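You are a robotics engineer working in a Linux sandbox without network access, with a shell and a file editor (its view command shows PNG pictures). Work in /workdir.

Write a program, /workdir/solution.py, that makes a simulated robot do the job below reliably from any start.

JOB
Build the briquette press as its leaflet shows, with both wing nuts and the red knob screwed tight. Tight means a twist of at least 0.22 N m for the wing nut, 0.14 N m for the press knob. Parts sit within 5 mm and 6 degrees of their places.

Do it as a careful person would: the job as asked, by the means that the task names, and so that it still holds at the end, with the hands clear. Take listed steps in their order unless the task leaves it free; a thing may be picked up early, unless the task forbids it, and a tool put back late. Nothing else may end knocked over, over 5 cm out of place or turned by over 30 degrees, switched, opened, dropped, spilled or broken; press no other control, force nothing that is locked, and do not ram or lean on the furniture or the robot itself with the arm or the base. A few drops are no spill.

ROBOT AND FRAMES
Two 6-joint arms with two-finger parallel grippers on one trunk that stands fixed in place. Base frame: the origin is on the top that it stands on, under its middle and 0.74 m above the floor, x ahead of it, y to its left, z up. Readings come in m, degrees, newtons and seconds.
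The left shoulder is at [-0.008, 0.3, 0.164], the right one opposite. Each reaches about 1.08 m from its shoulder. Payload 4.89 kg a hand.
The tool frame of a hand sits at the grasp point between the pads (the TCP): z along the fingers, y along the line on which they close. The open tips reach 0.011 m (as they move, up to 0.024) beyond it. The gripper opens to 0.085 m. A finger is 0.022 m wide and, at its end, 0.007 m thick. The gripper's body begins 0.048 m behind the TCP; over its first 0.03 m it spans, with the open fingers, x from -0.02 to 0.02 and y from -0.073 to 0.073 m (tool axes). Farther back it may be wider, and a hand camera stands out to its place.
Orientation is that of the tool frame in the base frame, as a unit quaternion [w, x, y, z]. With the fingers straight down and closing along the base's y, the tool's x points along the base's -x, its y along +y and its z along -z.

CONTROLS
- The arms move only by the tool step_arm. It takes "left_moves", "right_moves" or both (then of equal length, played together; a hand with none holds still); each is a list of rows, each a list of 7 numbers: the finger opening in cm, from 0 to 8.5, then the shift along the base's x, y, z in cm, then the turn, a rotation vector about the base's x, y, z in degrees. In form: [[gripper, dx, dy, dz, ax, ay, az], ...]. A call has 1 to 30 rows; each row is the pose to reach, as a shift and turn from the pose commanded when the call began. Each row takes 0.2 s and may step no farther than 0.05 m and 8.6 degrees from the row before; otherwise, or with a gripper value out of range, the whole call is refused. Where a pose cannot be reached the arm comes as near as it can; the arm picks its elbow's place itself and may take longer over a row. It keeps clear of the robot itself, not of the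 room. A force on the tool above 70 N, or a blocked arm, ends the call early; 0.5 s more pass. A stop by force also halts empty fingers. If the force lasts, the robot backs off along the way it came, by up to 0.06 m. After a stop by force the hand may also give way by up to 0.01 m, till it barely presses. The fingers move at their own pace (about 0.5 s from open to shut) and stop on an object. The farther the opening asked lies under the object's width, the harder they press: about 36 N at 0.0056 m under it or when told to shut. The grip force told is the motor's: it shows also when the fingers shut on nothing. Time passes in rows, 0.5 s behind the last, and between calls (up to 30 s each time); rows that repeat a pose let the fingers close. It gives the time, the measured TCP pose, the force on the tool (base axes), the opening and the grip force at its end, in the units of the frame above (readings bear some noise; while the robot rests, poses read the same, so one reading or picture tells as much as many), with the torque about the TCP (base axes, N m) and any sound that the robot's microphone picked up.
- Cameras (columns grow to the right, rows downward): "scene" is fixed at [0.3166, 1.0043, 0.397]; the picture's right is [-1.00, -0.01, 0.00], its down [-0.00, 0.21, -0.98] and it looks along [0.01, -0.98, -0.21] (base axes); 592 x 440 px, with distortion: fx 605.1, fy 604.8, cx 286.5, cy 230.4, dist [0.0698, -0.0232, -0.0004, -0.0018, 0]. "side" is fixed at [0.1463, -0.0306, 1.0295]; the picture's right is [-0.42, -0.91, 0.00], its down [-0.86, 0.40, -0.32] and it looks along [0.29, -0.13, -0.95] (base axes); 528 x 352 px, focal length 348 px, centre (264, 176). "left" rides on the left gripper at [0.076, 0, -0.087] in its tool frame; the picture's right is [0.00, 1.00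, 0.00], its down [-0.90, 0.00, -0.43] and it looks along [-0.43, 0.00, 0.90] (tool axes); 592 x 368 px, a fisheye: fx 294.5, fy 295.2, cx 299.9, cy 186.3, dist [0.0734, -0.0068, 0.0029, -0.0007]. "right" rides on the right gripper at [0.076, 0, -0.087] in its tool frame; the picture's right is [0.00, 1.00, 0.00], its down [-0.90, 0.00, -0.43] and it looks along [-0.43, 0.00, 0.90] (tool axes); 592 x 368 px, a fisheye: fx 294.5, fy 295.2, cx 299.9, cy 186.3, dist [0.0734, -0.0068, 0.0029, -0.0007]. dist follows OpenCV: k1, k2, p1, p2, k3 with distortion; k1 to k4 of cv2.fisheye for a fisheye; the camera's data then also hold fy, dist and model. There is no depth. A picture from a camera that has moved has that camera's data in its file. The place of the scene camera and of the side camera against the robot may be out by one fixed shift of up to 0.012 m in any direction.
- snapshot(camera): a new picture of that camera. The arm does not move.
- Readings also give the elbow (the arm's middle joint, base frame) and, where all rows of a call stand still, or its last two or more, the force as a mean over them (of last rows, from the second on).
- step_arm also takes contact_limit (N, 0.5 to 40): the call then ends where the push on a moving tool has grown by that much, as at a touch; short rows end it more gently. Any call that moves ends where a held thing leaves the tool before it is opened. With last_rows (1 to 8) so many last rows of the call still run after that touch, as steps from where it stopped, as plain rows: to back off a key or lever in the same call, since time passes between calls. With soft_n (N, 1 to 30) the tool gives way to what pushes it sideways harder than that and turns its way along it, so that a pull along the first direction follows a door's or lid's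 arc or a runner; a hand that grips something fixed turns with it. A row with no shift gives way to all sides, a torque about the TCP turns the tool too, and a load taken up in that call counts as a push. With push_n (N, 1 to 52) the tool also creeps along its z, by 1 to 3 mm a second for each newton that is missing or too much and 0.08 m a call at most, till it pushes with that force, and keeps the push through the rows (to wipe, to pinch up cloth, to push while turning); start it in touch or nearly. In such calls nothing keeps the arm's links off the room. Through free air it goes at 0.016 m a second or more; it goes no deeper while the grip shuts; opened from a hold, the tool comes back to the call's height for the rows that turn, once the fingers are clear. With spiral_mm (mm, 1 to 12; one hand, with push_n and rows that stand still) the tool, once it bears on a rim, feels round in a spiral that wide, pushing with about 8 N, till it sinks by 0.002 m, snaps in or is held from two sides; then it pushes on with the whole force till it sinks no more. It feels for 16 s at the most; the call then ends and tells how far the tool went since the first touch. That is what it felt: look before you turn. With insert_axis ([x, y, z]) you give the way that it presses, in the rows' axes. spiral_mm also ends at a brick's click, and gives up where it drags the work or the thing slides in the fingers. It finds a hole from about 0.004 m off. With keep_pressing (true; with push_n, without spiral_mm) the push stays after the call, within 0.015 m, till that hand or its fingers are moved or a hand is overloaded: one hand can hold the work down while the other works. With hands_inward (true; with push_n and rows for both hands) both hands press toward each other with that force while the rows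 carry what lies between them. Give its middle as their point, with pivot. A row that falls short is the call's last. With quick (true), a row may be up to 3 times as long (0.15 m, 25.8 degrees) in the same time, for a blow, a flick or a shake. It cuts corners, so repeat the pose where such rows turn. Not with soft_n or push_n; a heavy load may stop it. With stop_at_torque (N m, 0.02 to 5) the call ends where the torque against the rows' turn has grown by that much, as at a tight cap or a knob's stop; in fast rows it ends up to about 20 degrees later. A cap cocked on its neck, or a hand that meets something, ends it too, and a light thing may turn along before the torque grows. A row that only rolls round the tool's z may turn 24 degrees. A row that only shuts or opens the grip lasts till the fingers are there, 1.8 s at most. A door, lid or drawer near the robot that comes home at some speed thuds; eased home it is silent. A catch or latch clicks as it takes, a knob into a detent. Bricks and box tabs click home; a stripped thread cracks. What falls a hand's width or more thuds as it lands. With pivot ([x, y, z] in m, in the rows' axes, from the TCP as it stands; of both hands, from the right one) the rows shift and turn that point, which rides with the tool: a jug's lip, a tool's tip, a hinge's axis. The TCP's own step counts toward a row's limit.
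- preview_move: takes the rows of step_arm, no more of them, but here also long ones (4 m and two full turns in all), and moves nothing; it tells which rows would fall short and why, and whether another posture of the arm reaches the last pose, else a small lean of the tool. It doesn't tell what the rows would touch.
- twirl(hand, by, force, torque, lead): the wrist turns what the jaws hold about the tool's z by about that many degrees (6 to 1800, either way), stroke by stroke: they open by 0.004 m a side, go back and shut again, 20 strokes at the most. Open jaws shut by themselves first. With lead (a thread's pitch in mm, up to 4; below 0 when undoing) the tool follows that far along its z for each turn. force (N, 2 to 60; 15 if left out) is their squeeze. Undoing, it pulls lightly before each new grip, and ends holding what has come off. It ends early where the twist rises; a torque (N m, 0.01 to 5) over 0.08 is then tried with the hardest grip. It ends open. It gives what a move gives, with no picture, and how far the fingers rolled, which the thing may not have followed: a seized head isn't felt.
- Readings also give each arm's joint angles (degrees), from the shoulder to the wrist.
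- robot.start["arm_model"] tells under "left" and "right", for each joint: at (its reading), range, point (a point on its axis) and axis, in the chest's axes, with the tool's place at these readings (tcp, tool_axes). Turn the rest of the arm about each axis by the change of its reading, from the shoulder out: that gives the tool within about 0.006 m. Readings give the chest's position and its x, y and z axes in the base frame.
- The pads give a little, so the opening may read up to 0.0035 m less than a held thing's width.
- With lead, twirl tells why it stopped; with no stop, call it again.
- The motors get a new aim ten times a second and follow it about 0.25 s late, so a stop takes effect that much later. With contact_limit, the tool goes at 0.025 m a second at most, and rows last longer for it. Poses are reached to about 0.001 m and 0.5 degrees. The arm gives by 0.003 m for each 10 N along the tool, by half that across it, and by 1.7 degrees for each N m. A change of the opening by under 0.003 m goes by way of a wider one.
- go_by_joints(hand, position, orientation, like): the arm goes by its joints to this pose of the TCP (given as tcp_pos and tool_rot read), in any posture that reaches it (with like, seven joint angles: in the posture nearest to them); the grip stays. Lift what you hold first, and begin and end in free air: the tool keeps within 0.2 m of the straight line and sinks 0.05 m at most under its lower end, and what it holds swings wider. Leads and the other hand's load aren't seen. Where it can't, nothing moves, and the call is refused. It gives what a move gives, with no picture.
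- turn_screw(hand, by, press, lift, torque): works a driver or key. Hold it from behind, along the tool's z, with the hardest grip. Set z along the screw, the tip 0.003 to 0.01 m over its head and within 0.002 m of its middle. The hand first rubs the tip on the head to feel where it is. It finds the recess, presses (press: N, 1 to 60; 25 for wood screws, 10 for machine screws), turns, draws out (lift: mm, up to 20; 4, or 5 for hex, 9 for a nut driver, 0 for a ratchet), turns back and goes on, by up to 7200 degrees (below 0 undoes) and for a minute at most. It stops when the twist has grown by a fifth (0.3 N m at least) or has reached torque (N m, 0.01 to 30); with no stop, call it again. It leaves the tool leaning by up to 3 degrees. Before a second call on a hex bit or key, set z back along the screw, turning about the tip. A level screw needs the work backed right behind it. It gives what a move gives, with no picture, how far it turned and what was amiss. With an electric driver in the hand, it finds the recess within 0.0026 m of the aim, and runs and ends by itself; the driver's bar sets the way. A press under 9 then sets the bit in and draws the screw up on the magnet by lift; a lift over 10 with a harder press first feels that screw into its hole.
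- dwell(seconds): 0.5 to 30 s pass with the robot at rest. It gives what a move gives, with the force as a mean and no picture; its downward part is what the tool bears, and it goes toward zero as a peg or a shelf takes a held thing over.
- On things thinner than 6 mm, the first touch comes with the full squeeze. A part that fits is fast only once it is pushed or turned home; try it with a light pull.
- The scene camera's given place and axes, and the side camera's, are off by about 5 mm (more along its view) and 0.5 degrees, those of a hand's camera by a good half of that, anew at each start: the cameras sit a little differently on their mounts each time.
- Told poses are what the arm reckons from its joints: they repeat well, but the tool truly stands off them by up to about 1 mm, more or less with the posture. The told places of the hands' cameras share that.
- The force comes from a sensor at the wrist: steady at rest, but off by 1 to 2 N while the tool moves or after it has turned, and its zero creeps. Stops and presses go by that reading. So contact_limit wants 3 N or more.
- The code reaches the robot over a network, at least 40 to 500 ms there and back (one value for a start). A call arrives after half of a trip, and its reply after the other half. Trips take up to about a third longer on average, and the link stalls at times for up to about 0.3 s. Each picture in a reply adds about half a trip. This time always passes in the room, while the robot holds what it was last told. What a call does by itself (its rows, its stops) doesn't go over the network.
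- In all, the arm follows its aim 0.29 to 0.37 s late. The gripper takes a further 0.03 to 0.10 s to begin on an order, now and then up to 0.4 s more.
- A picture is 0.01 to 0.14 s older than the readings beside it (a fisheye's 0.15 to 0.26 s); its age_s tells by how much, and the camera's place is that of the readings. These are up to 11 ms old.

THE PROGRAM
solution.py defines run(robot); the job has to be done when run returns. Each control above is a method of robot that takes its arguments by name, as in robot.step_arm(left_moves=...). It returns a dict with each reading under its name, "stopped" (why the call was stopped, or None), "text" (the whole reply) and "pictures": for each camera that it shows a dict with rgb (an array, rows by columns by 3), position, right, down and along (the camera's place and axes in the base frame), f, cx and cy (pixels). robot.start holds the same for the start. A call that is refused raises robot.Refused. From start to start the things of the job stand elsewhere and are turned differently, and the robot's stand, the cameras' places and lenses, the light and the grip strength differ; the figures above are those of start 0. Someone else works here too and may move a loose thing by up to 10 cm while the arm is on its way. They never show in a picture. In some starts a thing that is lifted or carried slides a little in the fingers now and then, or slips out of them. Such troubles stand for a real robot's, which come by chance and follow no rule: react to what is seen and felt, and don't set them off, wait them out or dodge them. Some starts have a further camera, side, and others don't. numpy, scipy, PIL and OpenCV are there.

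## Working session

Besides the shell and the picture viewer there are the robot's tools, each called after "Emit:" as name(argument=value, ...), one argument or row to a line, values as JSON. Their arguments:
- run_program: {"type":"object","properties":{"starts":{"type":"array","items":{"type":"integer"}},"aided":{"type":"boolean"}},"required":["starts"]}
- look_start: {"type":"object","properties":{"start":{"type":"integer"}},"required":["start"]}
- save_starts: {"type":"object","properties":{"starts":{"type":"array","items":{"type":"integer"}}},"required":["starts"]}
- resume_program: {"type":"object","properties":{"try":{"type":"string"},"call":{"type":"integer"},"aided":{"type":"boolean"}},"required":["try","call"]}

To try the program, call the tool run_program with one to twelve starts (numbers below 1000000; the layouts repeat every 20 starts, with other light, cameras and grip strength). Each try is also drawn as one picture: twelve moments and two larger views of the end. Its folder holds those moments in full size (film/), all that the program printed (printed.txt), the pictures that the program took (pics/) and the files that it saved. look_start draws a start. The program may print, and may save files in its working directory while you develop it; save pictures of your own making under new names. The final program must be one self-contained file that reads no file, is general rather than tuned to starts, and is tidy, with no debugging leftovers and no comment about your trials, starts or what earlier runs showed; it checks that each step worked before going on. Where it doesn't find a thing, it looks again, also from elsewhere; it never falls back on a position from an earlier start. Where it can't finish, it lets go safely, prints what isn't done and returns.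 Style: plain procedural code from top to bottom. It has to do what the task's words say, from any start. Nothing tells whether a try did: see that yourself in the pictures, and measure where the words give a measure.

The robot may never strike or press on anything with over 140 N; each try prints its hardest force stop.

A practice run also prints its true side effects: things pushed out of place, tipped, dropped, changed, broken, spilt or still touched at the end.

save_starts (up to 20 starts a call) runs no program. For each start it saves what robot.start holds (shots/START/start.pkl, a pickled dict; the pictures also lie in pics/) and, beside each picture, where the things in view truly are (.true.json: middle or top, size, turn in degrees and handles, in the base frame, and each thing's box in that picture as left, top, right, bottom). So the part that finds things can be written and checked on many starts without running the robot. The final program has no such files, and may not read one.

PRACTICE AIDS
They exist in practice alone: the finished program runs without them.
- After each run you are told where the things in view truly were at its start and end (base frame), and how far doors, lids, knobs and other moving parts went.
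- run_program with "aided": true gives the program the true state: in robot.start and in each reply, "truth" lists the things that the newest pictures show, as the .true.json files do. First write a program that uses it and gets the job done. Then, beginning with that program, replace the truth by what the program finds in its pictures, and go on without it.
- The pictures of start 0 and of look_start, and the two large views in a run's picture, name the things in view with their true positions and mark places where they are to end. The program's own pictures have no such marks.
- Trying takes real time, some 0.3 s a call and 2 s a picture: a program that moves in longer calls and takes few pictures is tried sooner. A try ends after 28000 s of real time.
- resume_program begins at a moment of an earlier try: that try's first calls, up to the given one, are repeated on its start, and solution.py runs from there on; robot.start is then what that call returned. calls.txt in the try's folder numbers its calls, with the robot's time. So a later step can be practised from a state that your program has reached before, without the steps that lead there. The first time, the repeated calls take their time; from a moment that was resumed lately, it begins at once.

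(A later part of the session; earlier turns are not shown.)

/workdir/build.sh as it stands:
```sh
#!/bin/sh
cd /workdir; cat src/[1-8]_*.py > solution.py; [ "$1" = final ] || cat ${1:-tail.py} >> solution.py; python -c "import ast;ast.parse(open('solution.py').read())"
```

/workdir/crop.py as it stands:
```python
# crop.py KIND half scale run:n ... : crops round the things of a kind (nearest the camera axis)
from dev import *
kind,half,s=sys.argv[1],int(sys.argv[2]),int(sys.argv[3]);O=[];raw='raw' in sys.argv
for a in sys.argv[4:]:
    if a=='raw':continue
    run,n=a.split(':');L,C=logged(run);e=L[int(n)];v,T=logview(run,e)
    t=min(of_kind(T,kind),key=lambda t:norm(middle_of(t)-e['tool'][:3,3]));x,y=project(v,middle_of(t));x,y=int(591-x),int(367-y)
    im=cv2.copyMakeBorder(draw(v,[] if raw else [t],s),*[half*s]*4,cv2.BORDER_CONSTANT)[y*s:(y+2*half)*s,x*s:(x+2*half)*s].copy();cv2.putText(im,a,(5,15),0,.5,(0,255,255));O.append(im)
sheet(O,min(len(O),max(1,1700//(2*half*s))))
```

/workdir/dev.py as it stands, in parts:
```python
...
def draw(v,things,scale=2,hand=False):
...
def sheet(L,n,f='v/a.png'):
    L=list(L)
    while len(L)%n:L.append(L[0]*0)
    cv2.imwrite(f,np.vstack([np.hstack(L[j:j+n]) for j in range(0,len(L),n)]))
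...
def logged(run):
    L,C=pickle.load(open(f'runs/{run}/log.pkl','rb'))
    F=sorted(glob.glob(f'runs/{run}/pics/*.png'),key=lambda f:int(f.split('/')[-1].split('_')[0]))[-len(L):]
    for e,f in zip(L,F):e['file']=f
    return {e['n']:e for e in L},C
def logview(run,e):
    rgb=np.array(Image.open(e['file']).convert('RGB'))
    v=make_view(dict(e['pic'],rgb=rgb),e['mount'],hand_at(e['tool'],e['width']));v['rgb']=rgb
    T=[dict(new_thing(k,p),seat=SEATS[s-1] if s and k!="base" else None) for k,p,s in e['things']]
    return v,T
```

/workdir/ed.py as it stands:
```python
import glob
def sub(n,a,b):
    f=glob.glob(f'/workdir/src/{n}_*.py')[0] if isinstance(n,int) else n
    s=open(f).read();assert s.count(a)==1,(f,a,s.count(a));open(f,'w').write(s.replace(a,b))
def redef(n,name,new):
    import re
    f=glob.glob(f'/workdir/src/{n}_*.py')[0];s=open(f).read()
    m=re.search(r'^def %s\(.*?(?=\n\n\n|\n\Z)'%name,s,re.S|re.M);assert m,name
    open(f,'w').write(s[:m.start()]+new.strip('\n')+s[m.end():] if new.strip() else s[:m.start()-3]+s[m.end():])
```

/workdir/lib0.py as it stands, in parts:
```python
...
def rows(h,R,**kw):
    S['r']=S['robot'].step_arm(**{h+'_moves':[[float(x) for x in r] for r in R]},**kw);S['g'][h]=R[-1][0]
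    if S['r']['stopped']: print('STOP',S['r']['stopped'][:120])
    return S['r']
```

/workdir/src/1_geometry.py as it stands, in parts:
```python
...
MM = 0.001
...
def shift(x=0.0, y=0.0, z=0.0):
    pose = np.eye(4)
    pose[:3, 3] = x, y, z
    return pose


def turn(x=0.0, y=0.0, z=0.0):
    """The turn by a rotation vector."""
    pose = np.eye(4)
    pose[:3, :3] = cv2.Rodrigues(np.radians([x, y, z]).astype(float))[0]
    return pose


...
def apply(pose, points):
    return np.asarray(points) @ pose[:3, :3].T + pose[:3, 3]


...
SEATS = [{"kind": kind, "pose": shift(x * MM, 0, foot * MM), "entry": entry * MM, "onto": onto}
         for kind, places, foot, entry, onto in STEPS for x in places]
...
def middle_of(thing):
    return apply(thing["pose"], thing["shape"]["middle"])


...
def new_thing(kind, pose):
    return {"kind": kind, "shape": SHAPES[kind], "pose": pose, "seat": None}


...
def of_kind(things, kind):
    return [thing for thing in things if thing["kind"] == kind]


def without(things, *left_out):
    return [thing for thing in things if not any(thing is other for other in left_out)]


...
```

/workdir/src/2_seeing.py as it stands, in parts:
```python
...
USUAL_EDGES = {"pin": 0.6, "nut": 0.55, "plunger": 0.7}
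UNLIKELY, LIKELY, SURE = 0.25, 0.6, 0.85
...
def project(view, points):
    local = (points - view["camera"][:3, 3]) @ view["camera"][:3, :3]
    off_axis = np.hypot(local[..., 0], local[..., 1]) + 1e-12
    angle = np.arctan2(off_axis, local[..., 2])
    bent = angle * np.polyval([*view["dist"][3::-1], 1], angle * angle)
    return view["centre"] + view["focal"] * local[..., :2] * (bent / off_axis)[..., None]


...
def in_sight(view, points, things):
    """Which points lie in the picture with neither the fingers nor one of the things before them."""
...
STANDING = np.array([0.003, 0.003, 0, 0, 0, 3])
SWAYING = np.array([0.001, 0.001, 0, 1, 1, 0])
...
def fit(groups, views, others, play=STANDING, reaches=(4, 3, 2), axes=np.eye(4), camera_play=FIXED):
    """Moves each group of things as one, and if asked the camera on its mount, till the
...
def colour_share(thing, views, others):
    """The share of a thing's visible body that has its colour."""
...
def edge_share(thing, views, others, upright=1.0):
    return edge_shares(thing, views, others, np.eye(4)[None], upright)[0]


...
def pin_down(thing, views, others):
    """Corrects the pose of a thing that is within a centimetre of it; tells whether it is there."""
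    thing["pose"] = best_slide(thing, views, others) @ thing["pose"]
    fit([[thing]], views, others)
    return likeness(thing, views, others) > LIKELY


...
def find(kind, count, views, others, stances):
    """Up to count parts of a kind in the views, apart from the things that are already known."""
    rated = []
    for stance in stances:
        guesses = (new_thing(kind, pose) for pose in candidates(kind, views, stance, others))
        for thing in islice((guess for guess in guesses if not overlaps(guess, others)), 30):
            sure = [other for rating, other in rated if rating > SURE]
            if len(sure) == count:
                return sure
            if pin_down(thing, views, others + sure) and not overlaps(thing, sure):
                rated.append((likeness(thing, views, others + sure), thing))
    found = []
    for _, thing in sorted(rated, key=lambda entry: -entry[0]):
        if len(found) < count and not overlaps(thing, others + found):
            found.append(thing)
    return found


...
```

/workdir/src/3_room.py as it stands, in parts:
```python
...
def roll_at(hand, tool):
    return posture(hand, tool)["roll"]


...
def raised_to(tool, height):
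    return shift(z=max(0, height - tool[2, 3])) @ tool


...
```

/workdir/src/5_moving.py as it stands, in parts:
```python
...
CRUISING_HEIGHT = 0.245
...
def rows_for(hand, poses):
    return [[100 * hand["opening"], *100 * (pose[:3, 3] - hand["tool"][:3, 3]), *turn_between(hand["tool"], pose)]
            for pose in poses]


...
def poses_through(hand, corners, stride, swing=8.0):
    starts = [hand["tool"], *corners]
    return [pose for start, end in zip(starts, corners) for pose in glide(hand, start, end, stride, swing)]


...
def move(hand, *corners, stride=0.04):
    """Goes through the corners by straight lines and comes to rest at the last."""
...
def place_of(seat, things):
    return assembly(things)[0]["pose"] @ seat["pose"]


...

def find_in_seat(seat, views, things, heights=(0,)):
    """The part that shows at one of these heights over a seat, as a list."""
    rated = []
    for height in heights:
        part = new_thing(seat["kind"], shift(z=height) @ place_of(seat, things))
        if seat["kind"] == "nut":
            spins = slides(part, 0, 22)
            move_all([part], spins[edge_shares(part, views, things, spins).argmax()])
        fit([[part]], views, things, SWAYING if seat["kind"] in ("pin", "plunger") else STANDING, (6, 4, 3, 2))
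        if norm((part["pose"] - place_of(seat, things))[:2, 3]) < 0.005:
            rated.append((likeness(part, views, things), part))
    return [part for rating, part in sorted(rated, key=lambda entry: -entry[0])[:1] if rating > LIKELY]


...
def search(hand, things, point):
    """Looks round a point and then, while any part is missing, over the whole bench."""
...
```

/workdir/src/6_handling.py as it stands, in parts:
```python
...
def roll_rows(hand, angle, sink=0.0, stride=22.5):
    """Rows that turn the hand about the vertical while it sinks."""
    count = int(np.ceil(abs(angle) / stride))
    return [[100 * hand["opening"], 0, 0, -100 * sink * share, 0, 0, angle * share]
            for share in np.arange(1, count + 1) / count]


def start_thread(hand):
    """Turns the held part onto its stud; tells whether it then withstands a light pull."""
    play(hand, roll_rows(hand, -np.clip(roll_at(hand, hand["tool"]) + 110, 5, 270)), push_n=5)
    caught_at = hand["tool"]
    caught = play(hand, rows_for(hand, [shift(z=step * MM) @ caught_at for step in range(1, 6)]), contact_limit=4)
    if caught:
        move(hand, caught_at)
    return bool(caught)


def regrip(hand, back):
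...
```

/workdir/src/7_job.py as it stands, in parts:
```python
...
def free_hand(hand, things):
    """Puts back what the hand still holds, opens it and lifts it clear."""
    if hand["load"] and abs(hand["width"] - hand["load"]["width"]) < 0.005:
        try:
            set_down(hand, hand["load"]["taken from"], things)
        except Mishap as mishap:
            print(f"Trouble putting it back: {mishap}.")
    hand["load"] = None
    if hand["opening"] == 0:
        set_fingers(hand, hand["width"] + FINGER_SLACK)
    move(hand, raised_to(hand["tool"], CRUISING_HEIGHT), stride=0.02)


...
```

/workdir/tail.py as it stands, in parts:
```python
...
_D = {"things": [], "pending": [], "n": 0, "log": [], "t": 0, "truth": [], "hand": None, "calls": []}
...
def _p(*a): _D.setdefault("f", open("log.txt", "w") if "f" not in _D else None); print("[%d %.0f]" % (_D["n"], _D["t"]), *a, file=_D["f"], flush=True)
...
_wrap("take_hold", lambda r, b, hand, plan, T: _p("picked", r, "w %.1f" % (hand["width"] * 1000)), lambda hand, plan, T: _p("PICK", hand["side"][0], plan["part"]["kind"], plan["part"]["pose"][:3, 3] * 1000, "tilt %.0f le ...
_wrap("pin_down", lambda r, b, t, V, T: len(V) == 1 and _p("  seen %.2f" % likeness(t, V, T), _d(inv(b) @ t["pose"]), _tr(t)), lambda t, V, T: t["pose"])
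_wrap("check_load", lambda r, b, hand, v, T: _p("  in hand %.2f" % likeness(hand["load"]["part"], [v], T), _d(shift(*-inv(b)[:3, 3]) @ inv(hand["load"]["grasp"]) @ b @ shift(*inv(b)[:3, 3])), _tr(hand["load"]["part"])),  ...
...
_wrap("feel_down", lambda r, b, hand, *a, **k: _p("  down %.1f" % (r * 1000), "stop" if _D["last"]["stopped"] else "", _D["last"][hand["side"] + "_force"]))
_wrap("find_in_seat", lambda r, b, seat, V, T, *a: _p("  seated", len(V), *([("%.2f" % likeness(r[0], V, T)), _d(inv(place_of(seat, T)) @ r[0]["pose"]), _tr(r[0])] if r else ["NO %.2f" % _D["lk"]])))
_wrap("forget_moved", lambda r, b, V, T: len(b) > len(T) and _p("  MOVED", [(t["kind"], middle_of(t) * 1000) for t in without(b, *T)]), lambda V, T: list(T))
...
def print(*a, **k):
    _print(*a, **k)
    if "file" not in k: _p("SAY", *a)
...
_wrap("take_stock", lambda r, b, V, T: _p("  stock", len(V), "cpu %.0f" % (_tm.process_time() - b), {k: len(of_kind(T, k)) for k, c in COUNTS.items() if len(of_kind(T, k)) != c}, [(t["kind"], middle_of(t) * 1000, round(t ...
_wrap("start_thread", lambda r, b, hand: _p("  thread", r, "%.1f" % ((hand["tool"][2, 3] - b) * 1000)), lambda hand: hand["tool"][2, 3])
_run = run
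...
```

```bash
cd /workdir; grep -A12 -m1 "PICK . knob" runs/017_start27/log.txt | cut -c1-150; grep -B6 -A14 -m1 "Trouble with a pipe" runs/017_start34/log.txt | cut -c1-170; grep -h "tighten\|thread" runs/017_start*/log.txt | grep -v "thread False" | cut -c1-170; grep -B3 -A4 -m1 "Trouble with a pipe" runs/017_start27/log.txt | cut -c1-170;
```

```text
[432 889] PICK r knob [ 325.4 -352.1    0. ] tilt 0 lean 0 cost 3.3 w 42
[434 894]   seen 1.21 [-0.1 -0.2  0.   0.   0.  -0. ] 
[436 899]   down 0.4  [0.1, 0.0, -0.6]
[437 901] picked True w 41.3
[439 907]   in hand 1.18 [ 0.2 -0.5  0.  -0.   0.2  0. ] 
[439 907]   base True 1.20 [ 0.5  0.1 -0.1]
[441 912]   down 3.5 stop [0.3, -0.1, 0.3]
[443 915]   thread False 3.0
[446 918]   in hand 1.19 [ 0.1  0.  -0.1 -0.   0.3  0. ] 
[446 918]   base False 1.20 [0. 0. 0.]
[446 918] SAY Trouble with a knob: the base is not where it was seen before.
[447 924] SAY Trouble putting it back: the arm fell short.
[449 929] SAY Stopped: the arm fell short.
[153 287]   base True 1.06 [-0.3 -0.  -0. ]
[155 294]   down 4.9 stop [-0.5, 0.0, 1.0]
[158 297]   base True 1.06 [ 0.3 -0.1 -0. ]
[158 297]   seated 1 1.16 [ 0.1 -0.   0.   0.   0.   0. ] truth-est [-0.  -1.4  0.5] tilt 0
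[160 297] PICK r pipe [463.3 171.8   0. ] tilt 0 lean 0 cost 2.5 w 41
[162 302]   seen 0.00 [-0.7 -0.2  0.   0.   0.   0. ] truth-est [-60.6   0.5   0.5] tilt 0
[162 302] SAY Trouble with a pipe: a part is not where it was seen before.
[169 317]   base True 1.15 [-0.5  0.1  0. ]
[169 317]   stock 3 cpu 1 {} []
[171 317] PICK r pipe [402.6 173.    0. ] tilt 0 lean 0 cost 2.4 w 41
[173 321]   seen 0.56 [0.1 0.6 0.  0.  0.  0. ] truth-est [-0.7 -1.6  0.5] tilt 0
[173 321] SAY Trouble with a pipe: a part is not where it was seen before.
[180 336]   base True 1.13 [-0.  0.  0.]
[180 336]   stock 3 cpu 1 {} []
[182 336] PICK r pipe [402.6 172.9   0. ] tilt 0 lean 0 cost 2.4 w 41
[184 340]   seen 0.50 [0.  0.5 0.  0.  0.  0. ] truth-est [-0.6 -1.4  0.5] tilt 0
[184 340] SAY Trouble with a pipe: a part is not where it was seen before.
[191 355]   base True 1.11 [-0.3 -0.3  0.1]
[191 355]   stock 3 cpu 1 {} []
[193 355] PICK r pipe [402.7 172.8   0. ] tilt 0 lean 0 cost 2.4 w 41
[195 359]   seen 0.50 [-0.1  0.9  0.   0.   0.   0. ] truth-est [-0.6 -1.7  0.5] tilt 0
[227 457]   thread True -0.4
[284 585]   tighten True [0.07, 0.06, 0.24, 0.28, 0.29, 0.39, 0.4, 0.46, 0.51] z 126.5
[314 646]   thread True -0.4
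[372 775]   tighten True [0.06, 0.06, 0.24, 0.27, 0.31, 0.31, 0.35, 0.38, 0.51, 0.5] z 126.5
[220 451]   thread True -0.9
[279 582]   tighten True [0.06, 0.05, 0.2, 0.24, 0.24, 0.28, 0.39, 0.37, 0.41, 0.45, 0.51] z 125.9
[299 625]   thread True -0.4
[358 755]   tighten False [0.04, 0.05, 0.21, 0.25, 0.2, 0.29, 0.3, 0.22, 0.21, 0.21, 0.17] z 126.2
[369 771]   tighten True [0.01, -0.03, 0.1, 0.23, 0.33, 0.44, 0.49] z 126.1
[239 546]   thread True -0.6
[303 700]   tighten True [0.13, 0.01, -0.04, 0.1, 0.07, 0.06, 0.04, -0.03, 0.11, 0.11, 0.15, 0.18, 0.17, 0.2, 0.2, 0.29, 0.34, 0.3, 0.38, 0.53] z 125.7
[333 766]   thread True -0.5
[389 906]   tighten True [0.05, 0.02, 0.25, 0.3, 0.36, 0.28, 0.41, 0.45] z 126.6
[647 1458]   thread True -8.2
[208 403]   thread True -0.1
[265 525]   tighten False [0.05, 0.03, 0.16, 0.15, 0.12, 0.09, 0.08, 0.02, 0.02] z 126.6
[279 543]   tighten True [0.02, 0.01, 0.2, 0.22, 0.29, 0.32, 0.32, 0.35, 0.46, 0.51] z 126.5
[296 574]   thread True -0.4
[353 689]   tighten True [0.03, 0.03, 0.19, 0.2, 0.27, 0.33, 0.32, 0.42, 0.46] z 126.2
[208 378]   thread True -0.4
[262 483]   tighten True [-0.04, 0.04, -0.03, 0.19, 0.35, 0.42] z 127.1
[281 513]   thread True -0.5
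[335 612]   tighten True [-0.05, -0.11, 0.03, 0.21, 0.38, 0.43] z 126.1
[133 266]   seated 1 1.05 [ 0.  -0.8  0.   0.   0.   0. ] truth-est [ 0.6 -0.2  0.5] tilt 0
[135 266] PICK r pipe [323.5 137.3   0. ] tilt 0 lean 0 cost 3.0 w 41
[137 271]   seen 0.56 [-0.4  0.4  0.   0.   0.   0. ] truth-est [0.9 0.3 0.5] tilt 0
[137 271] SAY Trouble with a pipe: a part is not where it was seen before.
[145 289]   base True 1.11 [-0.7 -0.   0.1]
[145 289]   stock 3 cpu 1 {} []
[147 289] PICK r pipe [323.4 137.2   0. ] tilt 0 lean 0 cost 2.7 w 41
[149 294]   seen 0.89 [ 0.   0.6  0.   0.   0.  -0. ] truth-est [0.6 0.3 0.5] tilt 0
```

```bash
cd /workdir && python crop.py pipe 70 3 017_start34:173 017_start27:137 017_start27:149; cat > t_stat.py <<'E'
import glob,re,sys,numpy as np
by={}
for f in sorted(sum((glob.glob(f'runs/{r}*/log.txt') for r in sys.argv[1:]),[])):
    k=None
    for l in open(f):
        m=re.search(r'PICK (?:. )?(\w+)',l)
        if m:k=m[1]
        m=re.search(r'(seen|in hand|seated \d|base True) ([\d.]+)',l)
        if m and float(m[2])>.1: by.setdefault((m[1][:6],k),[]).append(float(m[2]))
for a in sorted({k[0] for k in by}): print(a,{k[1]:(len(v),*np.sort(v)[:2].tolist()) for k,v in by.items() if k[0]==a})
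E
python t_stat.py 013 014 015 017
```

```text
base T {'pin': (112, 1.02, 1.03), 'disc': (111, 1.04, 1.05), 'pipe': (134, 0.92, 0.95), 'plate': (55, 0.75, 0.79), 'nut': (70, 1.01, 1.02), 'plunger': (66, 0.21, 1.12), 'bar': (9, 0.31, 0.41), 'knob': (69, 0.3, 0.37)}
in han {'pin': (57, 0.74, 0.79), 'disc': (54, 0.26, 0.28), 'pipe': (53, 0.94, 0.95), 'bar': (27, 0.99, 1.0), 'plate': (38, 1.11, 1.15), 'nut': (37, 0.75, 0.78), 'plunger': (23, 0.64, 0.78), 'knob': (80, 0.56, 0.59)}
seated {'pin': (54, 0.63, 0.66), 'disc': (54, 0.99, 1.01), 'pipe': (53, 0.95, 0.96), 'plate': (17, 1.2, 1.21), 'nut': (18, 0.6, 0.65), 'plunger': (22, 0.95, 1.03), 'bar': (6, 1.13, 1.14), 'knob': (1, 1.2)}
seen {'pin': (55, 0.66, 0.78), 'disc': (57, 1.09, 1.1), 'pipe': (66, 0.46, 0.46), 'bar': (22, 1.11, 1.11), 'plate': (17, 1.23, 1.24), 'nut': (39, 0.9, 1.06), 'plunger': (24, 0.85, 0.86), 'knob': (32, 0.14, 0.15)}Traceback (most recent call last):
  File "/workdir/crop.py", line 8, in <module>
    im=cv2.copyMakeBorder(draw(v,[] if raw else [t],s),*[half*s]*4,cv2.BORDER_CONSTANT)[y*s:(y+2*half)*s,x*s:(x+2*half)*s].copy();cv2.putText(im,a,(5,15),0,.5,(0,255,255));O.append(im)
                                                                                                                                  ~~~~~~~~~~~^^^^^^^^^^^^^^^^^^^^^^^^^^^^^^
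cv2.error: OpenCV(4.12.0) :-1: error: (-5:Bad argument) in function 'putText'
> Overload resolution failed:
>  - Layout of the output array img is incompatible with cv::Mat
>  - Expected Ptr<cv::UMat> for argument 'img'
```

View /workdir/v/a.png

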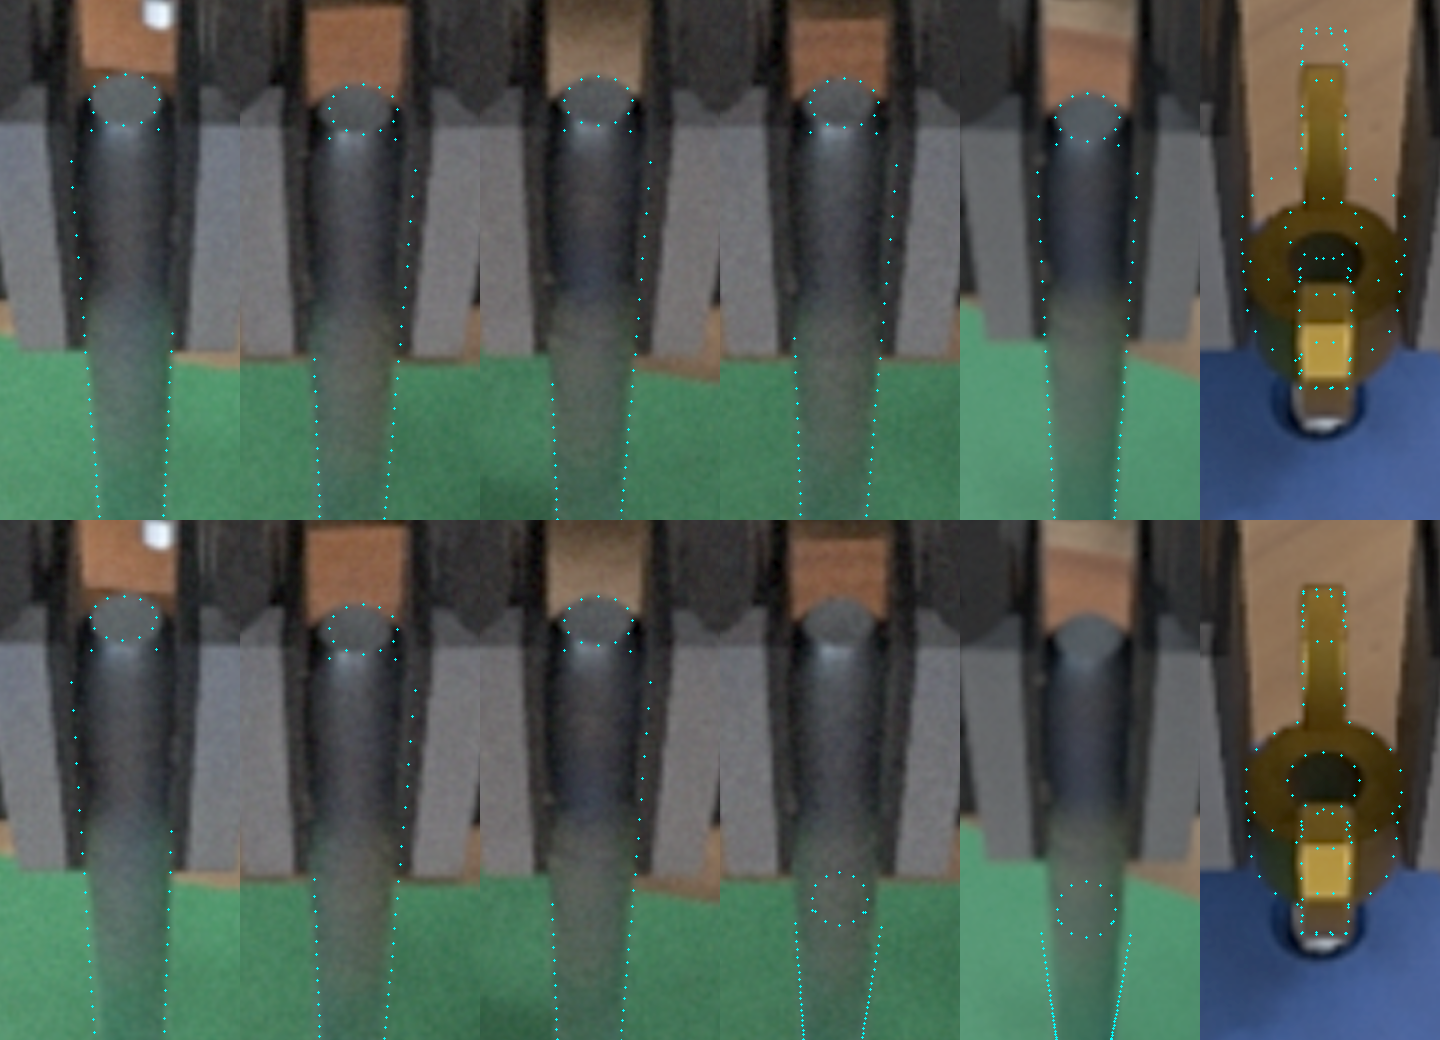

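```bash
cd /workdir && rm v/a.png; cat > t_low.py <<'E'
from dev import *
import re
O=[]
for f in sorted(sum((glob.glob(f'runs/{r}*/log.txt') for r in sys.argv[2:]),[])):
    run=f.split('/')[1];L=None;done=set()
    for l in open(f):
        m=re.search(r'PICK (?:. )?(\w+)',l)
        if m:k=m[1]
        m=re.search(r'\[(\d+) .*(seen|seated 1) (?:NO )?([\d.]+)',l)
        if m and .2<float(m[3])<float(sys.argv[1]) and k!='knob' and (k,m[2]) not in done:
            done.add((k,m[2]))
            L=L or logged(run)[0];n=int(m[1]);e=L[n];v,T=logview(run,e)
            if m[2]=='seen': T=logview(run,L[max(x for x in L if x<n)])[1] or T
            t=min(of_kind(T,k),key=lambda t:norm((middle_of(t)-e['tool'][:3,3])[:2]))
            if m[2]=='seen':pin_down(t,[v],T)
            s=2;half=60;x,y=project(v,middle_of(t));x,y=int(591-x),int(367-y)
            im=cv2.copyMakeBorder(draw(v,[t],s),*[half*s]*4,cv2.BORDER_CONSTANT)[y*s:(y+2*half)*s,x*s:(x+2*half)*s].copy()
            core=apply(t['pose'],t['shape']['core']);px=project(v,core[in_sight(v,core,without(T,t))]).round().astype(int)
            print(run,n,k,m[2],'e %.2f c %.2f'%(edge_share(t,[v],T),colour_share(t,[v],T)),np.percentile(v['tones'][px[:,1],px[:,0]],[20,50,80],axis=0).T.round(2).tolist())
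            cv2.putText(im,f'{run[-2:]}:{n}',(5,15),0,.5,(0,255,255));O.append(im)
sheet(O,min(7,len(O)))
E
python t_low.py .76 014 015 017
```

```text
014_start14 77 pin seated 1 e 0.81 c 0.24 [[0.18, 0.58, 0.83], [-0.7, -0.56, -0.43], [-0.39, -0.3, -0.22]]
015_start1 736 nut seated 1 e 0.44 c 0.42 [[-0.14, 0.04, 0.69], [-1.49, -0.41, 0.76], [-0.75, -0.32, -0.14]]
015_start14 47 pin seated 1 e 0.75 c 0.30 [[0.11, 0.51, 0.69], [-0.68, -0.59, -0.48], [-0.35, -0.28, -0.22]]
017_start27 123 pipe seen e 0.66 c 0.40 [[-0.07, -0.0, 0.05], [-0.45, -0.1, 0.02], [-1.46, -0.54, -0.32]]
017_start28 77 pin seated 1 e 0.74 c 0.30 [[0.11, 0.5, 0.7], [-0.78, -0.65, -0.55], [-0.28, -0.21, -0.11]]
017_start28 306 nut seated 1 e 0.46 c 0.44 [[-0.14, 0.12, 0.71], [-1.54, -0.24, 0.75], [-0.61, -0.38, -0.16]]
017_start34 62 pin seated 1 e 0.75 c 0.29 [[0.09, 0.52, 0.72], [-0.73, -0.63, -0.54], [-0.3, -0.24, -0.16]]
017_start34 173 pipe seen e 0.76 c 0.30 [[-0.06, -0.03, 0.01], [-0.26, -0.11, -0.04], [-1.3, -0.54, -0.26]]
```

View /workdir/v/a.png

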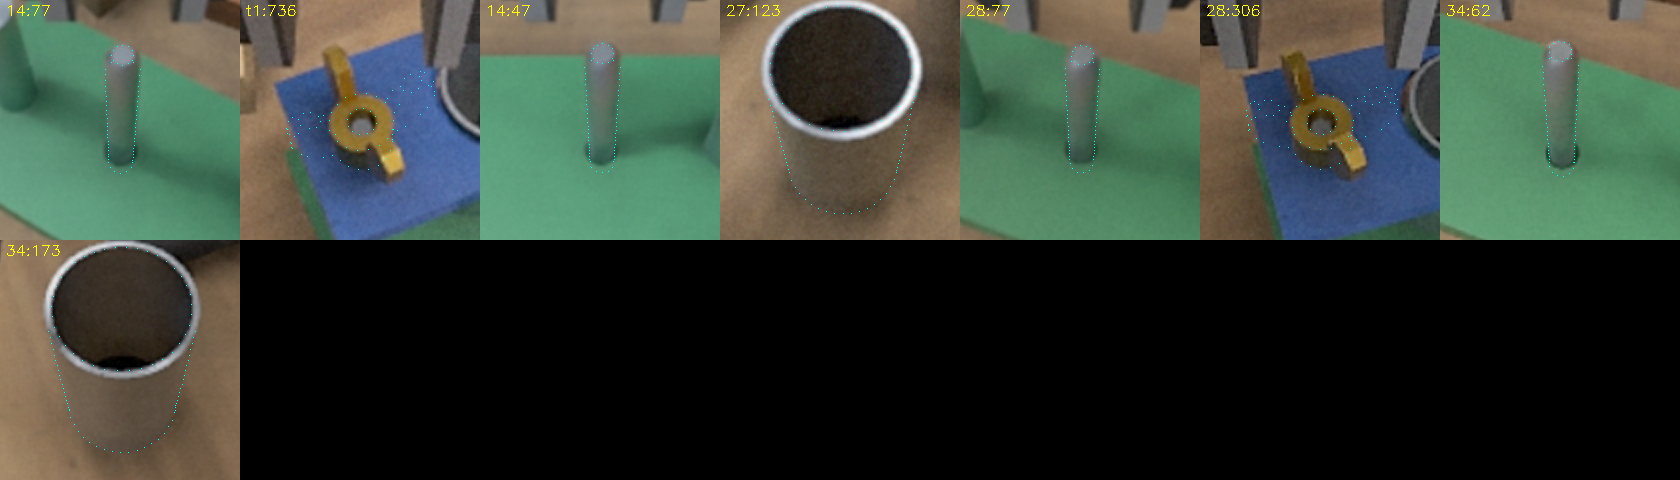

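```bash
cd /workdir && python - <<'E'
from ed import *
redef(2,'likeness','''
def likeness(thing, views, others, enough_colour=0.22):
    """How well the pictures agree that the thing is where it is thought to be; about 1 if it is.
    Little of its own colour is asked for, since the metal parts mirror what is around them."""
    edges = edge_share(thing, views, others) / USUAL_EDGES.get(thing["kind"], 0.8)
    return edges * min(1, colour_share(thing, views, others) / enough_colour)
''')
sub(2,'''                rated.append((likeness(thing, views, others + sure), thing))
    found = []
    for _, thing in sorted(rated, key=lambda entry: -entry[0]):
        if len(found) < count and not''','''                rated.append((likeness(thing, views, others + sure, enough_colour=0.5), thing))
    found = []
    for rating, thing in sorted(rated, key=lambda entry: -entry[0]):
        if rating > LIKELY and len(found) < count and not''')
redef(5,'find_in_seat','''
def find_in_seat(seat, views, things, heights=(0,)):
    """The part that shows at one of these heights over a seat, as a list."""
    kind, place, found = seat["kind"], place_of(seat, things), []
    for height, spin in product(heights, range(0, 180, 20) if kind == "nut" else [0]):
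        part = new_thing(kind, shift(z=height) @ place @ turn(z=spin))
        fit([[part]], views, things, SWAYING if kind in ("pin", "plunger") else STANDING, (6, 4, 3, 2))
        if norm((part["pose"] - place)[:2, 3]) < 0.005 and likeness(part, views, things) > LIKELY:
            found.append(part)
    return sorted(found, key=lambda part: -likeness(part, views, things, enough_colour=1))[:1]
''')
redef(6,'start_thread','''
def start_thread(hand):
    """Turns the held part onto its stud; tells whether the stud then holds it against a light tug."""
    play(hand, roll_rows(hand, -np.clip(roll_at(hand, hand["tool"]) + 110, 5, 270)), push_n=5)
    caught_at = hand["tool"]
    tug = [caught_at @ shift(0, step * MM, -0.4 * step * MM) for step in range(1, 9)]
    caught = play(hand, rows_for(hand, tug), contact_limit=4)
    move(hand, caught_at)
    return bool(caught)
''')
sub(7,'''    move(hand, raised_to(hand["tool"], CRUISING_HEIGHT), stride=0.02)
''','''    play(hand, rows_for(hand, poses_through(hand, [raised_to(hand["tool"], CRUISING_HEIGHT)], 0.02)))
''')
E
cat tail.py > exp_drop.py; cat >> exp_drop.py <<'E'
_play = play
_D["dropped"] = set(); _D["limit"] = 1700
def play(hand, rows, **options):
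    if "rng" not in _D: _D["rng"] = np.random.default_rng(int(hand["robot"].start["pictures"]["left"]["rgb"].sum()))
    load = hand["load"]
    if load and not options and len(rows) > 9 and "tossed" not in load:
        load["tossed"] = True; kind = load["part"]["kind"]
        if kind not in _D["dropped"] and _D["rng"].random() < _CHANCE.get(kind, 0):
            _D["dropped"].add(kind); k = int(_D["rng"].integers(3, len(rows) - 4)); rows = [list(r) for r in rows[:k + 4]]
            for r in rows[k:k + 3]: r[0] = min(8.5, 100 * hand["width"] + 1)
            rows += [[0] + rows[-1][1:]] * 3
            _p("INJECT", kind, "row", k, (hand["tool"][:3, 3] * 1000 + np.array(rows[k][1:4]) * 10))
    return _play(hand, rows, **options)
_CHANCE = {"pin": .5, "disc": .2, "pipe": .5, "plate": .5, "nut": 0, "plunger": .5, "bar": .4, "knob": .6}
SEATS[:] = [s for s in SEATS if s["kind"] != "nut"]
E
./build.sh exp_drop.py
```

```text
(no output)
```

Emit:
run_program(
  starts=[22,23,25,29,30,33],
  aided=true,
)

```text
start 22: the program ran to its end; ended at 52 s after 32 calls; force stops 0; side effects: none; picture: runs/018_start22/film.png
truly, at the start (base frame, m): press base middle [0.373, -0.11, 0.054], turned -88.0 degrees; core pin middle [0.505, 0.152, 0.055], turned -90.0 degrees; ejector disc middle [0.177, 0.051, 0.008], turned -106.0 degrees; press pipe middle [0.352, 0.152, 0.038], turned -104.0 degrees; hollow plunger middle [0.323, -0.286, 0.056], turned -92.0 degrees; core pin middle [0.505, 0.108, 0.055], turned -90.0 degrees; ejector disc middle [0.231, 0.163, 0.008], turned -60.0 degrees; press pipe middle [0.498, -0.009, 0.038], turned -77.0 degrees; hollow plunger middle [0.347, -0.446, 0.056], turned -72.0 degrees; core pin middle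 [0.505, 0.064, 0.055], turned -90.0 degrees; ejector disc middle [0.424, 0.064, 0.008], turned -94.0 degrees; press pipe middle [0.418, 0.126, 0.038], turned -95.0 degrees; hollow plunger middle [0.382, -0.299, 0.056], turned -108.0 degrees; guide plate middle [0.227, -0.125, 0.017], turned -89.0 degrees; press bar middle [0.513, -0.177, 0.016], turned -79.0 degrees; wing nut middle [0.26, -0.335, 0.013], turned -61.0 degrees
truly, at the end (base frame, m): press base middle [0.373, -0.11, 0.054], turned -88.0 degrees; core pin middle [0.505, 0.152, 0.055], turned -90.0 degrees; ejector disc middle [0.177, 0.051, 0.008], turned -106.0 degrees; press pipe middle [0.352, 0.152, 0.038], turned -104.0 degrees; hollow plunger middle [0.323, -0.286, 0.056], turned -92.0 degrees; core pin middle [0.505, 0.108, 0.055], turned -90.0 degrees; ejector disc middle [0.231, 0.163, 0.008], turned -60.0 degrees; press pipe middle [0.498, -0.009, 0.038], turned -77.0 degrees; hollow plunger middle [0.347, -0.446, 0.056], turned -72.0 degrees; core pin middle [0.505, 0.064, 0.055], turned -90.0 degrees; ejector disc middle [0.424, 0.064, 0.008], turned -94.0 degrees; press pipe middle [0.418, 0.126, 0.038], turned -95.0 degrees; hollow plunger middle [0.382, -0.299, 0.056], turned -108.0 degrees; guide plate middle [0.227, -0.125, 0.017], turned -89.0 degrees; press bar middle [0.513, -0.177, 0.016], turned -79.0 degrees; wing nut middle [0.26, -0.335, 0.013], turned -61.0 degrees
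^^^^^^^^^^^^^^^^^^^
  File "solution.py", line 620, in find
    rated.append((likeness(thing, views, others + sure, enough_colour=0.5), thing))
                  ~~~~~~~~^^^^^^^^^^^^^^^^^^^^^^^^^^^^^^^^^^^^^^^^^^^^^^^^
  File "solution.py", line 1628, in f
    if after: after(r, b, *a, **k)
              ~~~~~^^^^^^^^^^^^^^^
TypeError: <lambda>() got an unexpected keyword argument 'enough_colour'

t 51.7 calls 32 cpu 5

start 23: the program ran to its end; ended at 52 s after 32 calls; force stops 0; side effects: none; picture: runs/018_start23/film.png
truly, at the start (base frame, m): press base middle [0.379, -0.154, 0.054], turned -96.0 degrees; core pin middle [0.512, 0.094, 0.055], turned -91.0 degrees; ejector disc middle [0.137, -0.02, 0.008], turned -69.0 degrees; press pipe middle [0.348, 0.135, 0.038], turned -71.0 degrees; hollow plunger middle [0.5, -0.298, 0.056], turned -92.0 degrees; core pin middle [0.511, 0.05, 0.055], turned -91.0 degrees; ejector disc middle [0.159, 0.116, 0.008], turned -122.0 degrees; press pipe middle [0.422, 0.05, 0.038], turned -64.0 degrees; hollow plunger middle [0.393, -0.441, 0.056], turned -90.0 degrees; core pin middle [0.51, 0.006, 0.055], turned -91.0 degrees; ejector disc middle [0.313, 0.051, 0.008], turned -89.0 degrees; press pipe middle [0.45, 0.17, 0.038], turned -75.0 degrees; hollow plunger middle [0.457, -0.363, 0.056], turned -90.0 degrees; guide plate middle [0.226, -0.158, 0.017], turned -84.0 degrees; press bar middle [0.515, -0.17, 0.016], turned -109.0 degrees; wing nut middle [0.221, -0.34, 0.013], turned -77.0 degrees
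truly, at the end (base frame, m): press base middle [0.379, -0.154, 0.054], turned -96.0 degrees; core pin middle [0.512, 0.094, 0.055], turned -91.0 degrees; ejector disc middle [0.137, -0.02, 0.008], turned -69.0 degrees; press pipe middle [0.348, 0.135, 0.038], turned -71.0 degrees; hollow plunger middle [0.5, -0.298, 0.056], turned -92.0 degrees; core pin middle [0.511, 0.05, 0.055], turned -91.0 degrees; ejector disc middle [0.159, 0.116, 0.008], turned -122.0 degrees; press pipe middle [0.422, 0.05, 0.038], turned -64.0 degrees; hollow plunger middle [0.393, -0.441, 0.056], turned -90.0 degrees; core pin middle [0.51, 0.006, 0.055], turned -91.0 degrees; ejector disc middle [0.313, 0.051, 0.008], turned -89.0 degrees; press pipe middle [0.45, 0.17, 0.038], turned -75.0 degrees; hollow plunger middle [0.457, -0.363, 0.056], turned -90.0 degrees; guide plate middle [0.226, -0.158, 0.017], turned -84.0 degrees; press bar middle [0.515, -0.17, 0.016], turned -109.0 degrees; wing nut middle [0.221, -0.34, 0.013], turned -77.0 degrees
^^^^^^^^^^^^^^^^^^^
  File "solution.py", line 620, in find
    rated.append((likeness(thing, views, others + sure, enough_colour=0.5), thing))
                  ~~~~~~~~^^^^^^^^^^^^^^^^^^^^^^^^^^^^^^^^^^^^^^^^^^^^^^^^
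  File "solution.py", line 1628, in f
    if after: after(r, b, *a, **k)
              ~~~~~^^^^^^^^^^^^^^^
TypeError: <lambda>() got an unexpected keyword argument 'enough_colour'

t 51.9 calls 32 cpu 5

start 25: the program ran to its end; ended at 57 s after 32 calls; force stops 0; side effects: none; picture: runs/018_start25/film.png
truly, at the start (base frame, m): press base middle [0.38, -0.155, 0.054], turned -84.0 degrees; core pin middle [0.498, 0.105, 0.055], turned -103.0 degrees; ejector disc middle [0.161, 0.003, 0.008], turned -54.0 degrees; press pipe middle [0.311, 0.162, 0.038], turned -93.0 degrees; hollow plunger middle [0.396, -0.343, 0.056], turned -87.0 degrees; core pin middle [0.489, 0.062, 0.055], turned -103.0 degrees; ejector disc middle [0.188, 0.132, 0.008], turned -110.0 degrees; press pipe middle [0.402, 0.066, 0.038], turned -98.0 degrees; hollow plunger middle [0.403, -0.428, 0.056], turned -79.0 degrees; core pin middle [0.479, 0.019, 0.055], turned -103.0 degrees; ejector disc middle [0.247, 0.072, 0.008], turned -98.0 degrees; press pipe middle [0.392, 0.131, 0.038], turned -75.0 degrees; hollow plunger middle [0.509, -0.436, 0.056], turned -62.0 degrees; guide plate middle [0.262, -0.13, 0.017], turned -88.0 degrees; press bar middle [0.501, -0.229, 0.016], turned -75.0 degrees; wing nut middle [0.22, -0.345, 0.013], turned -47.0 degrees
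truly, at the end (base frame, m): press base middle [0.38, -0.155, 0.054], turned -84.0 degrees; core pin middle [0.498, 0.105, 0.055], turned -103.0 degrees; ejector disc middle [0.161, 0.003, 0.008], turned -54.0 degrees; press pipe middle [0.311, 0.162, 0.038], turned -93.0 degrees; hollow plunger middle [0.396, -0.343, 0.056], turned -87.0 degrees; core pin middle [0.489, 0.062, 0.055], turned -103.0 degrees; ejector disc middle [0.188, 0.132, 0.008], turned -110.0 degrees; press pipe middle [0.402, 0.066, 0.038], turned -98.0 degrees; hollow plunger middle [0.403, -0.428, 0.056], turned -79.0 degrees; core pin middle [0.479, 0.019, 0.055], turned -103.0 degrees; ejector disc middle [0.247, 0.072, 0.008], turned -98.0 degrees; press pipe middle [0.392, 0.131, 0.038], turned -75.0 degrees; hollow plunger middle [0.509, -0.436, 0.056], turned -62.0 degrees; guide plate middle [0.262, -0.13, 0.017], turned -88.0 degrees; press bar middle [0.501, -0.229, 0.016], turned -75.0 degrees; wing nut middle [0.22, -0.345, 0.013], turned -47.0 degrees
^^^^^^^^^^^^^^^^^^^
  File "solution.py", line 620, in find
    rated.append((likeness(thing, views, others + sure, enough_colour=0.5), thing))
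                  ~~~~~~~~^^^^^^^^^^^^^^^^^^^^^^^^^^^^^^^^^^^^^^^^^^^^^^^^
  File "solution.py", line 1628, in f
    if after: after(r, b, *a, **k)
              ~~~~~^^^^^^^^^^^^^^^
TypeError: <lambda>() got an unexpected keyword argument 'enough_colour'

t 57.1 calls 32 cpu 4

start 29: the program ran to its end; ended at 52 s after 32 calls; force stops 0; side effects: none; picture: runs/018_start29/film.png
truly, at the start (base frame, m): press base middle [0.376, -0.12, 0.054], turned -97.0 degrees; core pin middle [0.49, 0.107, 0.055], turned -87.0 degrees; ejector disc middle [0.229, 0.079, 0.008], turned -104.0 degrees; press pipe middle [0.333, 0.142, 0.038], turned -107.0 degrees; hollow plunger middle [0.475, -0.332, 0.056], turned -55.0 degrees; core pin middle [0.492, 0.063, 0.055], turned -87.0 degrees; ejector disc middle [0.166, 0.051, 0.008], turned -80.0 degrees; press pipe middle [0.409, 0.065, 0.038], turned -86.0 degrees; hollow plunger middle [0.342, -0.311, 0.056], turned -115.0 degrees; core pin middle [0.495, 0.019, 0.055], turned -87.0 degrees; ejector disc middle [0.348, 0.077, 0.008], turned -97.0 degrees; press pipe middle [0.418, 0.135, 0.038], turned -103.0 degrees; hollow plunger middle [0.399, -0.298, 0.056], turned -89.0 degrees; guide plate middle [0.216, -0.137, 0.017], turned -74.0 degrees; press bar middle [0.497, -0.146, 0.016], turned -98.0 degrees; wing nut middle [0.204, -0.323, 0.013], turned -46.0 degrees
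truly, at the end (base frame, m): press base middle [0.376, -0.12, 0.054], turned -97.0 degrees; core pin middle [0.49, 0.107, 0.055], turned -87.0 degrees; ejector disc middle [0.229, 0.079, 0.008], turned -104.0 degrees; press pipe middle [0.333, 0.142, 0.038], turned -107.0 degrees; hollow plunger middle [0.475, -0.332, 0.056], turned -55.0 degrees; core pin middle [0.492, 0.063, 0.055], turned -87.0 degrees; ejector disc middle [0.166, 0.051, 0.008], turned -80.0 degrees; press pipe middle [0.409, 0.065, 0.038], turned -86.0 degrees; hollow plunger middle [0.342, -0.311, 0.056], turned -115.0 degrees; core pin middle [0.495, 0.019, 0.055], turned -87.0 degrees; ejector disc middle [0.348, 0.077, 0.008], turned -97.0 degrees; press pipe middle [0.418, 0.135, 0.038], turned -103.0 degrees; hollow plunger middle [0.399, -0.298, 0.056], turned -89.0 degrees; guide plate middle [0.216, -0.137, 0.017], turned -74.0 degrees; press bar middle [0.497, -0.146, 0.016], turned -98.0 degrees; wing nut middle [0.204, -0.323, 0.013], turned -46.0 degrees
^^^^^^^^^^^^^^^^^^^
  File "solution.py", line 620, in find
    rated.append((likeness(thing, views, others + sure, enough_colour=0.5), thing))
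                  ~~~~~~~~^^^^^^^^^^^^^^^^^^^^^^^^^^^^^^^^^^^^^^^^^^^^^^^^
  File "solution.py", line 1628, in f
    if after: after(r, b, *a, **k)
              ~~~~~^^^^^^^^^^^^^^^
TypeError: <lambda>() got an unexpected keyword argument 'enough_colour'

t 52.3 calls 32 cpu 4

start 30: the program ran to its end; ended at 53 s after 32 calls; force stops 0; side effects: none; picture: runs/018_start30/film.png
truly, at the start (base frame, m): press base middle [0.386, -0.161, 0.054], turned -97.0 degrees; core pin middle [0.503, 0.079, 0.055], turned -84.0 degrees; ejector disc middle [0.138, -0.079, 0.008], turned -121.0 degrees; press pipe middle [0.319, 0.175, 0.038], turned -96.0 degrees; hollow plunger middle [0.401, -0.357, 0.056], turned -99.0 degrees; core pin middle [0.507, 0.035, 0.055], turned -84.0 degrees; ejector disc middle [0.247, 0.078, 0.008], turned -59.0 degrees; press pipe middle [0.429, 0.022, 0.038], turned -104.0 degrees; hollow plunger middle [0.313, -0.45, 0.056], turned -98.0 degrees; core pin middle [0.512, -0.009, 0.055], turned -84.0 degrees; ejector disc middle [0.309, 0.043, 0.008], turned -75.0 degrees; press pipe middle [0.409, 0.13, 0.038], turned -108.0 degrees; hollow plunger middle [0.523, -0.424, 0.056], turned -89.0 degrees; guide plate middle [0.231, -0.15, 0.017], turned -99.0 degrees; press bar middle [0.503, -0.229, 0.016], turned -92.0 degrees; wing nut middle [0.169, -0.333, 0.013], turned -77.0 degrees
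truly, at the end (base frame, m): press base middle [0.386, -0.161, 0.054], turned -97.0 degrees; core pin middle [0.503, 0.079, 0.055], turned -84.0 degrees; ejector disc middle [0.138, -0.079, 0.008], turned -121.0 degrees; press pipe middle [0.319, 0.175, 0.038], turned -96.0 degrees; hollow plunger middle [0.401, -0.357, 0.056], turned -99.0 degrees; core pin middle [0.507, 0.035, 0.055], turned -84.0 degrees; ejector disc middle [0.247, 0.078, 0.008], turned -59.0 degrees; press pipe middle [0.429, 0.022, 0.038], turned -104.0 degrees; hollow plunger middle [0.313, -0.45, 0.056], turned -98.0 degrees; core pin middle [0.512, -0.009, 0.055], turned -84.0 degrees; ejector disc middle [0.309, 0.043, 0.008], turned -75.0 degrees; press pipe middle [0.409, 0.13, 0.038], turned -108.0 degrees; hollow plunger middle [0.523, -0.424, 0.056], turned -89.0 degrees; guide plate middle [0.231, -0.15, 0.017], turned -99.0 degrees; press bar middle [0.503, -0.229, 0.016], turned -92.0 degrees; wing nut middle [0.169, -0.333, 0.013], turned -77.0 degrees
^^^^^^^^^^^^^^^^^^^
  File "solution.py", line 620, in find
    rated.append((likeness(thing, views, others + sure, enough_colour=0.5), thing))
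                  ~~~~~~~~^^^^^^^^^^^^^^^^^^^^^^^^^^^^^^^^^^^^^^^^^^^^^^^^
  File "solution.py", line 1628, in f
    if after: after(r, b, *a, **k)
              ~~~~~^^^^^^^^^^^^^^^
TypeError: <lambda>() got an unexpected keyword argument 'enough_colour'

t 52.4 calls 32 cpu 4

start 33: the program ran to its end; ended at 53 s after 32 calls; force stops 0; side effects: none; picture: runs/018_start33/film.png
truly, at the start (base frame, m): press base middle [0.393, -0.137, 0.054], turned -87.0 degrees; core pin middle [0.506, 0.132, 0.055], turned -80.0 degrees; ejector disc middle [0.241, 0.037, 0.008], turned -82.0 degrees; press pipe middle [0.341, 0.171, 0.038], turned -117.0 degrees; hollow plunger middle [0.505, -0.275, 0.056], turned -64.0 degrees; core pin middle [0.514, 0.089, 0.055], turned -80.0 degrees; ejector disc middle [0.174, 0.047, 0.008], turned -69.0 degrees; press pipe middle [0.431, 0.052, 0.038], turned -75.0 degrees; hollow plunger middle [0.44, -0.322, 0.056], turned -53.0 degrees; core pin middle [0.522, 0.046, 0.055], turned -80.0 degrees; ejector disc middle [0.364, 0.054, 0.008], turned -90.0 degrees; press pipe middle [0.439, 0.143, 0.038], turned -107.0 degrees; hollow plunger middle [0.417, -0.453, 0.056], turned -93.0 degrees; guide plate middle [0.245, -0.135, 0.017], turned -75.0 degrees; press bar middle [0.506, -0.125, 0.016], turned -79.0 degrees; wing nut middle [0.193, -0.309, 0.013], turned -92.0 degrees
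truly, at the end (base frame, m): press base middle [0.393, -0.137, 0.054], turned -87.0 degrees; core pin middle [0.506, 0.132, 0.055], turned -80.0 degrees; ejector disc middle [0.241, 0.037, 0.008], turned -82.0 degrees; press pipe middle [0.341, 0.171, 0.038], turned -117.0 degrees; hollow plunger middle [0.505, -0.275, 0.056], turned -64.0 degrees; core pin middle [0.514, 0.089, 0.055], turned -80.0 degrees; ejector disc middle [0.174, 0.047, 0.008], turned -69.0 degrees; press pipe middle [0.431, 0.052, 0.038], turned -75.0 degrees; hollow plunger middle [0.44, -0.322, 0.056], turned -53.0 degrees; core pin middle [0.522, 0.046, 0.055], turned -80.0 degrees; ejector disc middle [0.364, 0.054, 0.008], turned -90.0 degrees; press pipe middle [0.439, 0.143, 0.038], turned -107.0 degrees; hollow plunger middle [0.417, -0.453, 0.056], turned -93.0 degrees; guide plate middle [0.245, -0.135, 0.017], turned -75.0 degrees; press bar middle [0.506, -0.125, 0.016], turned -79.0 degrees; wing nut middle [0.193, -0.309, 0.013], turned -92.0 degrees
^^^^^^^^^^^^^^^^^^^
  File "solution.py", line 620, in find
    rated.append((likeness(thing, views, others + sure, enough_colour=0.5), thing))
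                  ~~~~~~~~^^^^^^^^^^^^^^^^^^^^^^^^^^^^^^^^^^^^^^^^^^^^^^^^
  File "solution.py", line 1628, in f
    if after: after(r, b, *a, **k)
              ~~~~~^^^^^^^^^^^^^^^
TypeError: <lambda>() got an unexpected keyword argument 'enough_colour'

t 53.1 calls 32 cpu 4
```

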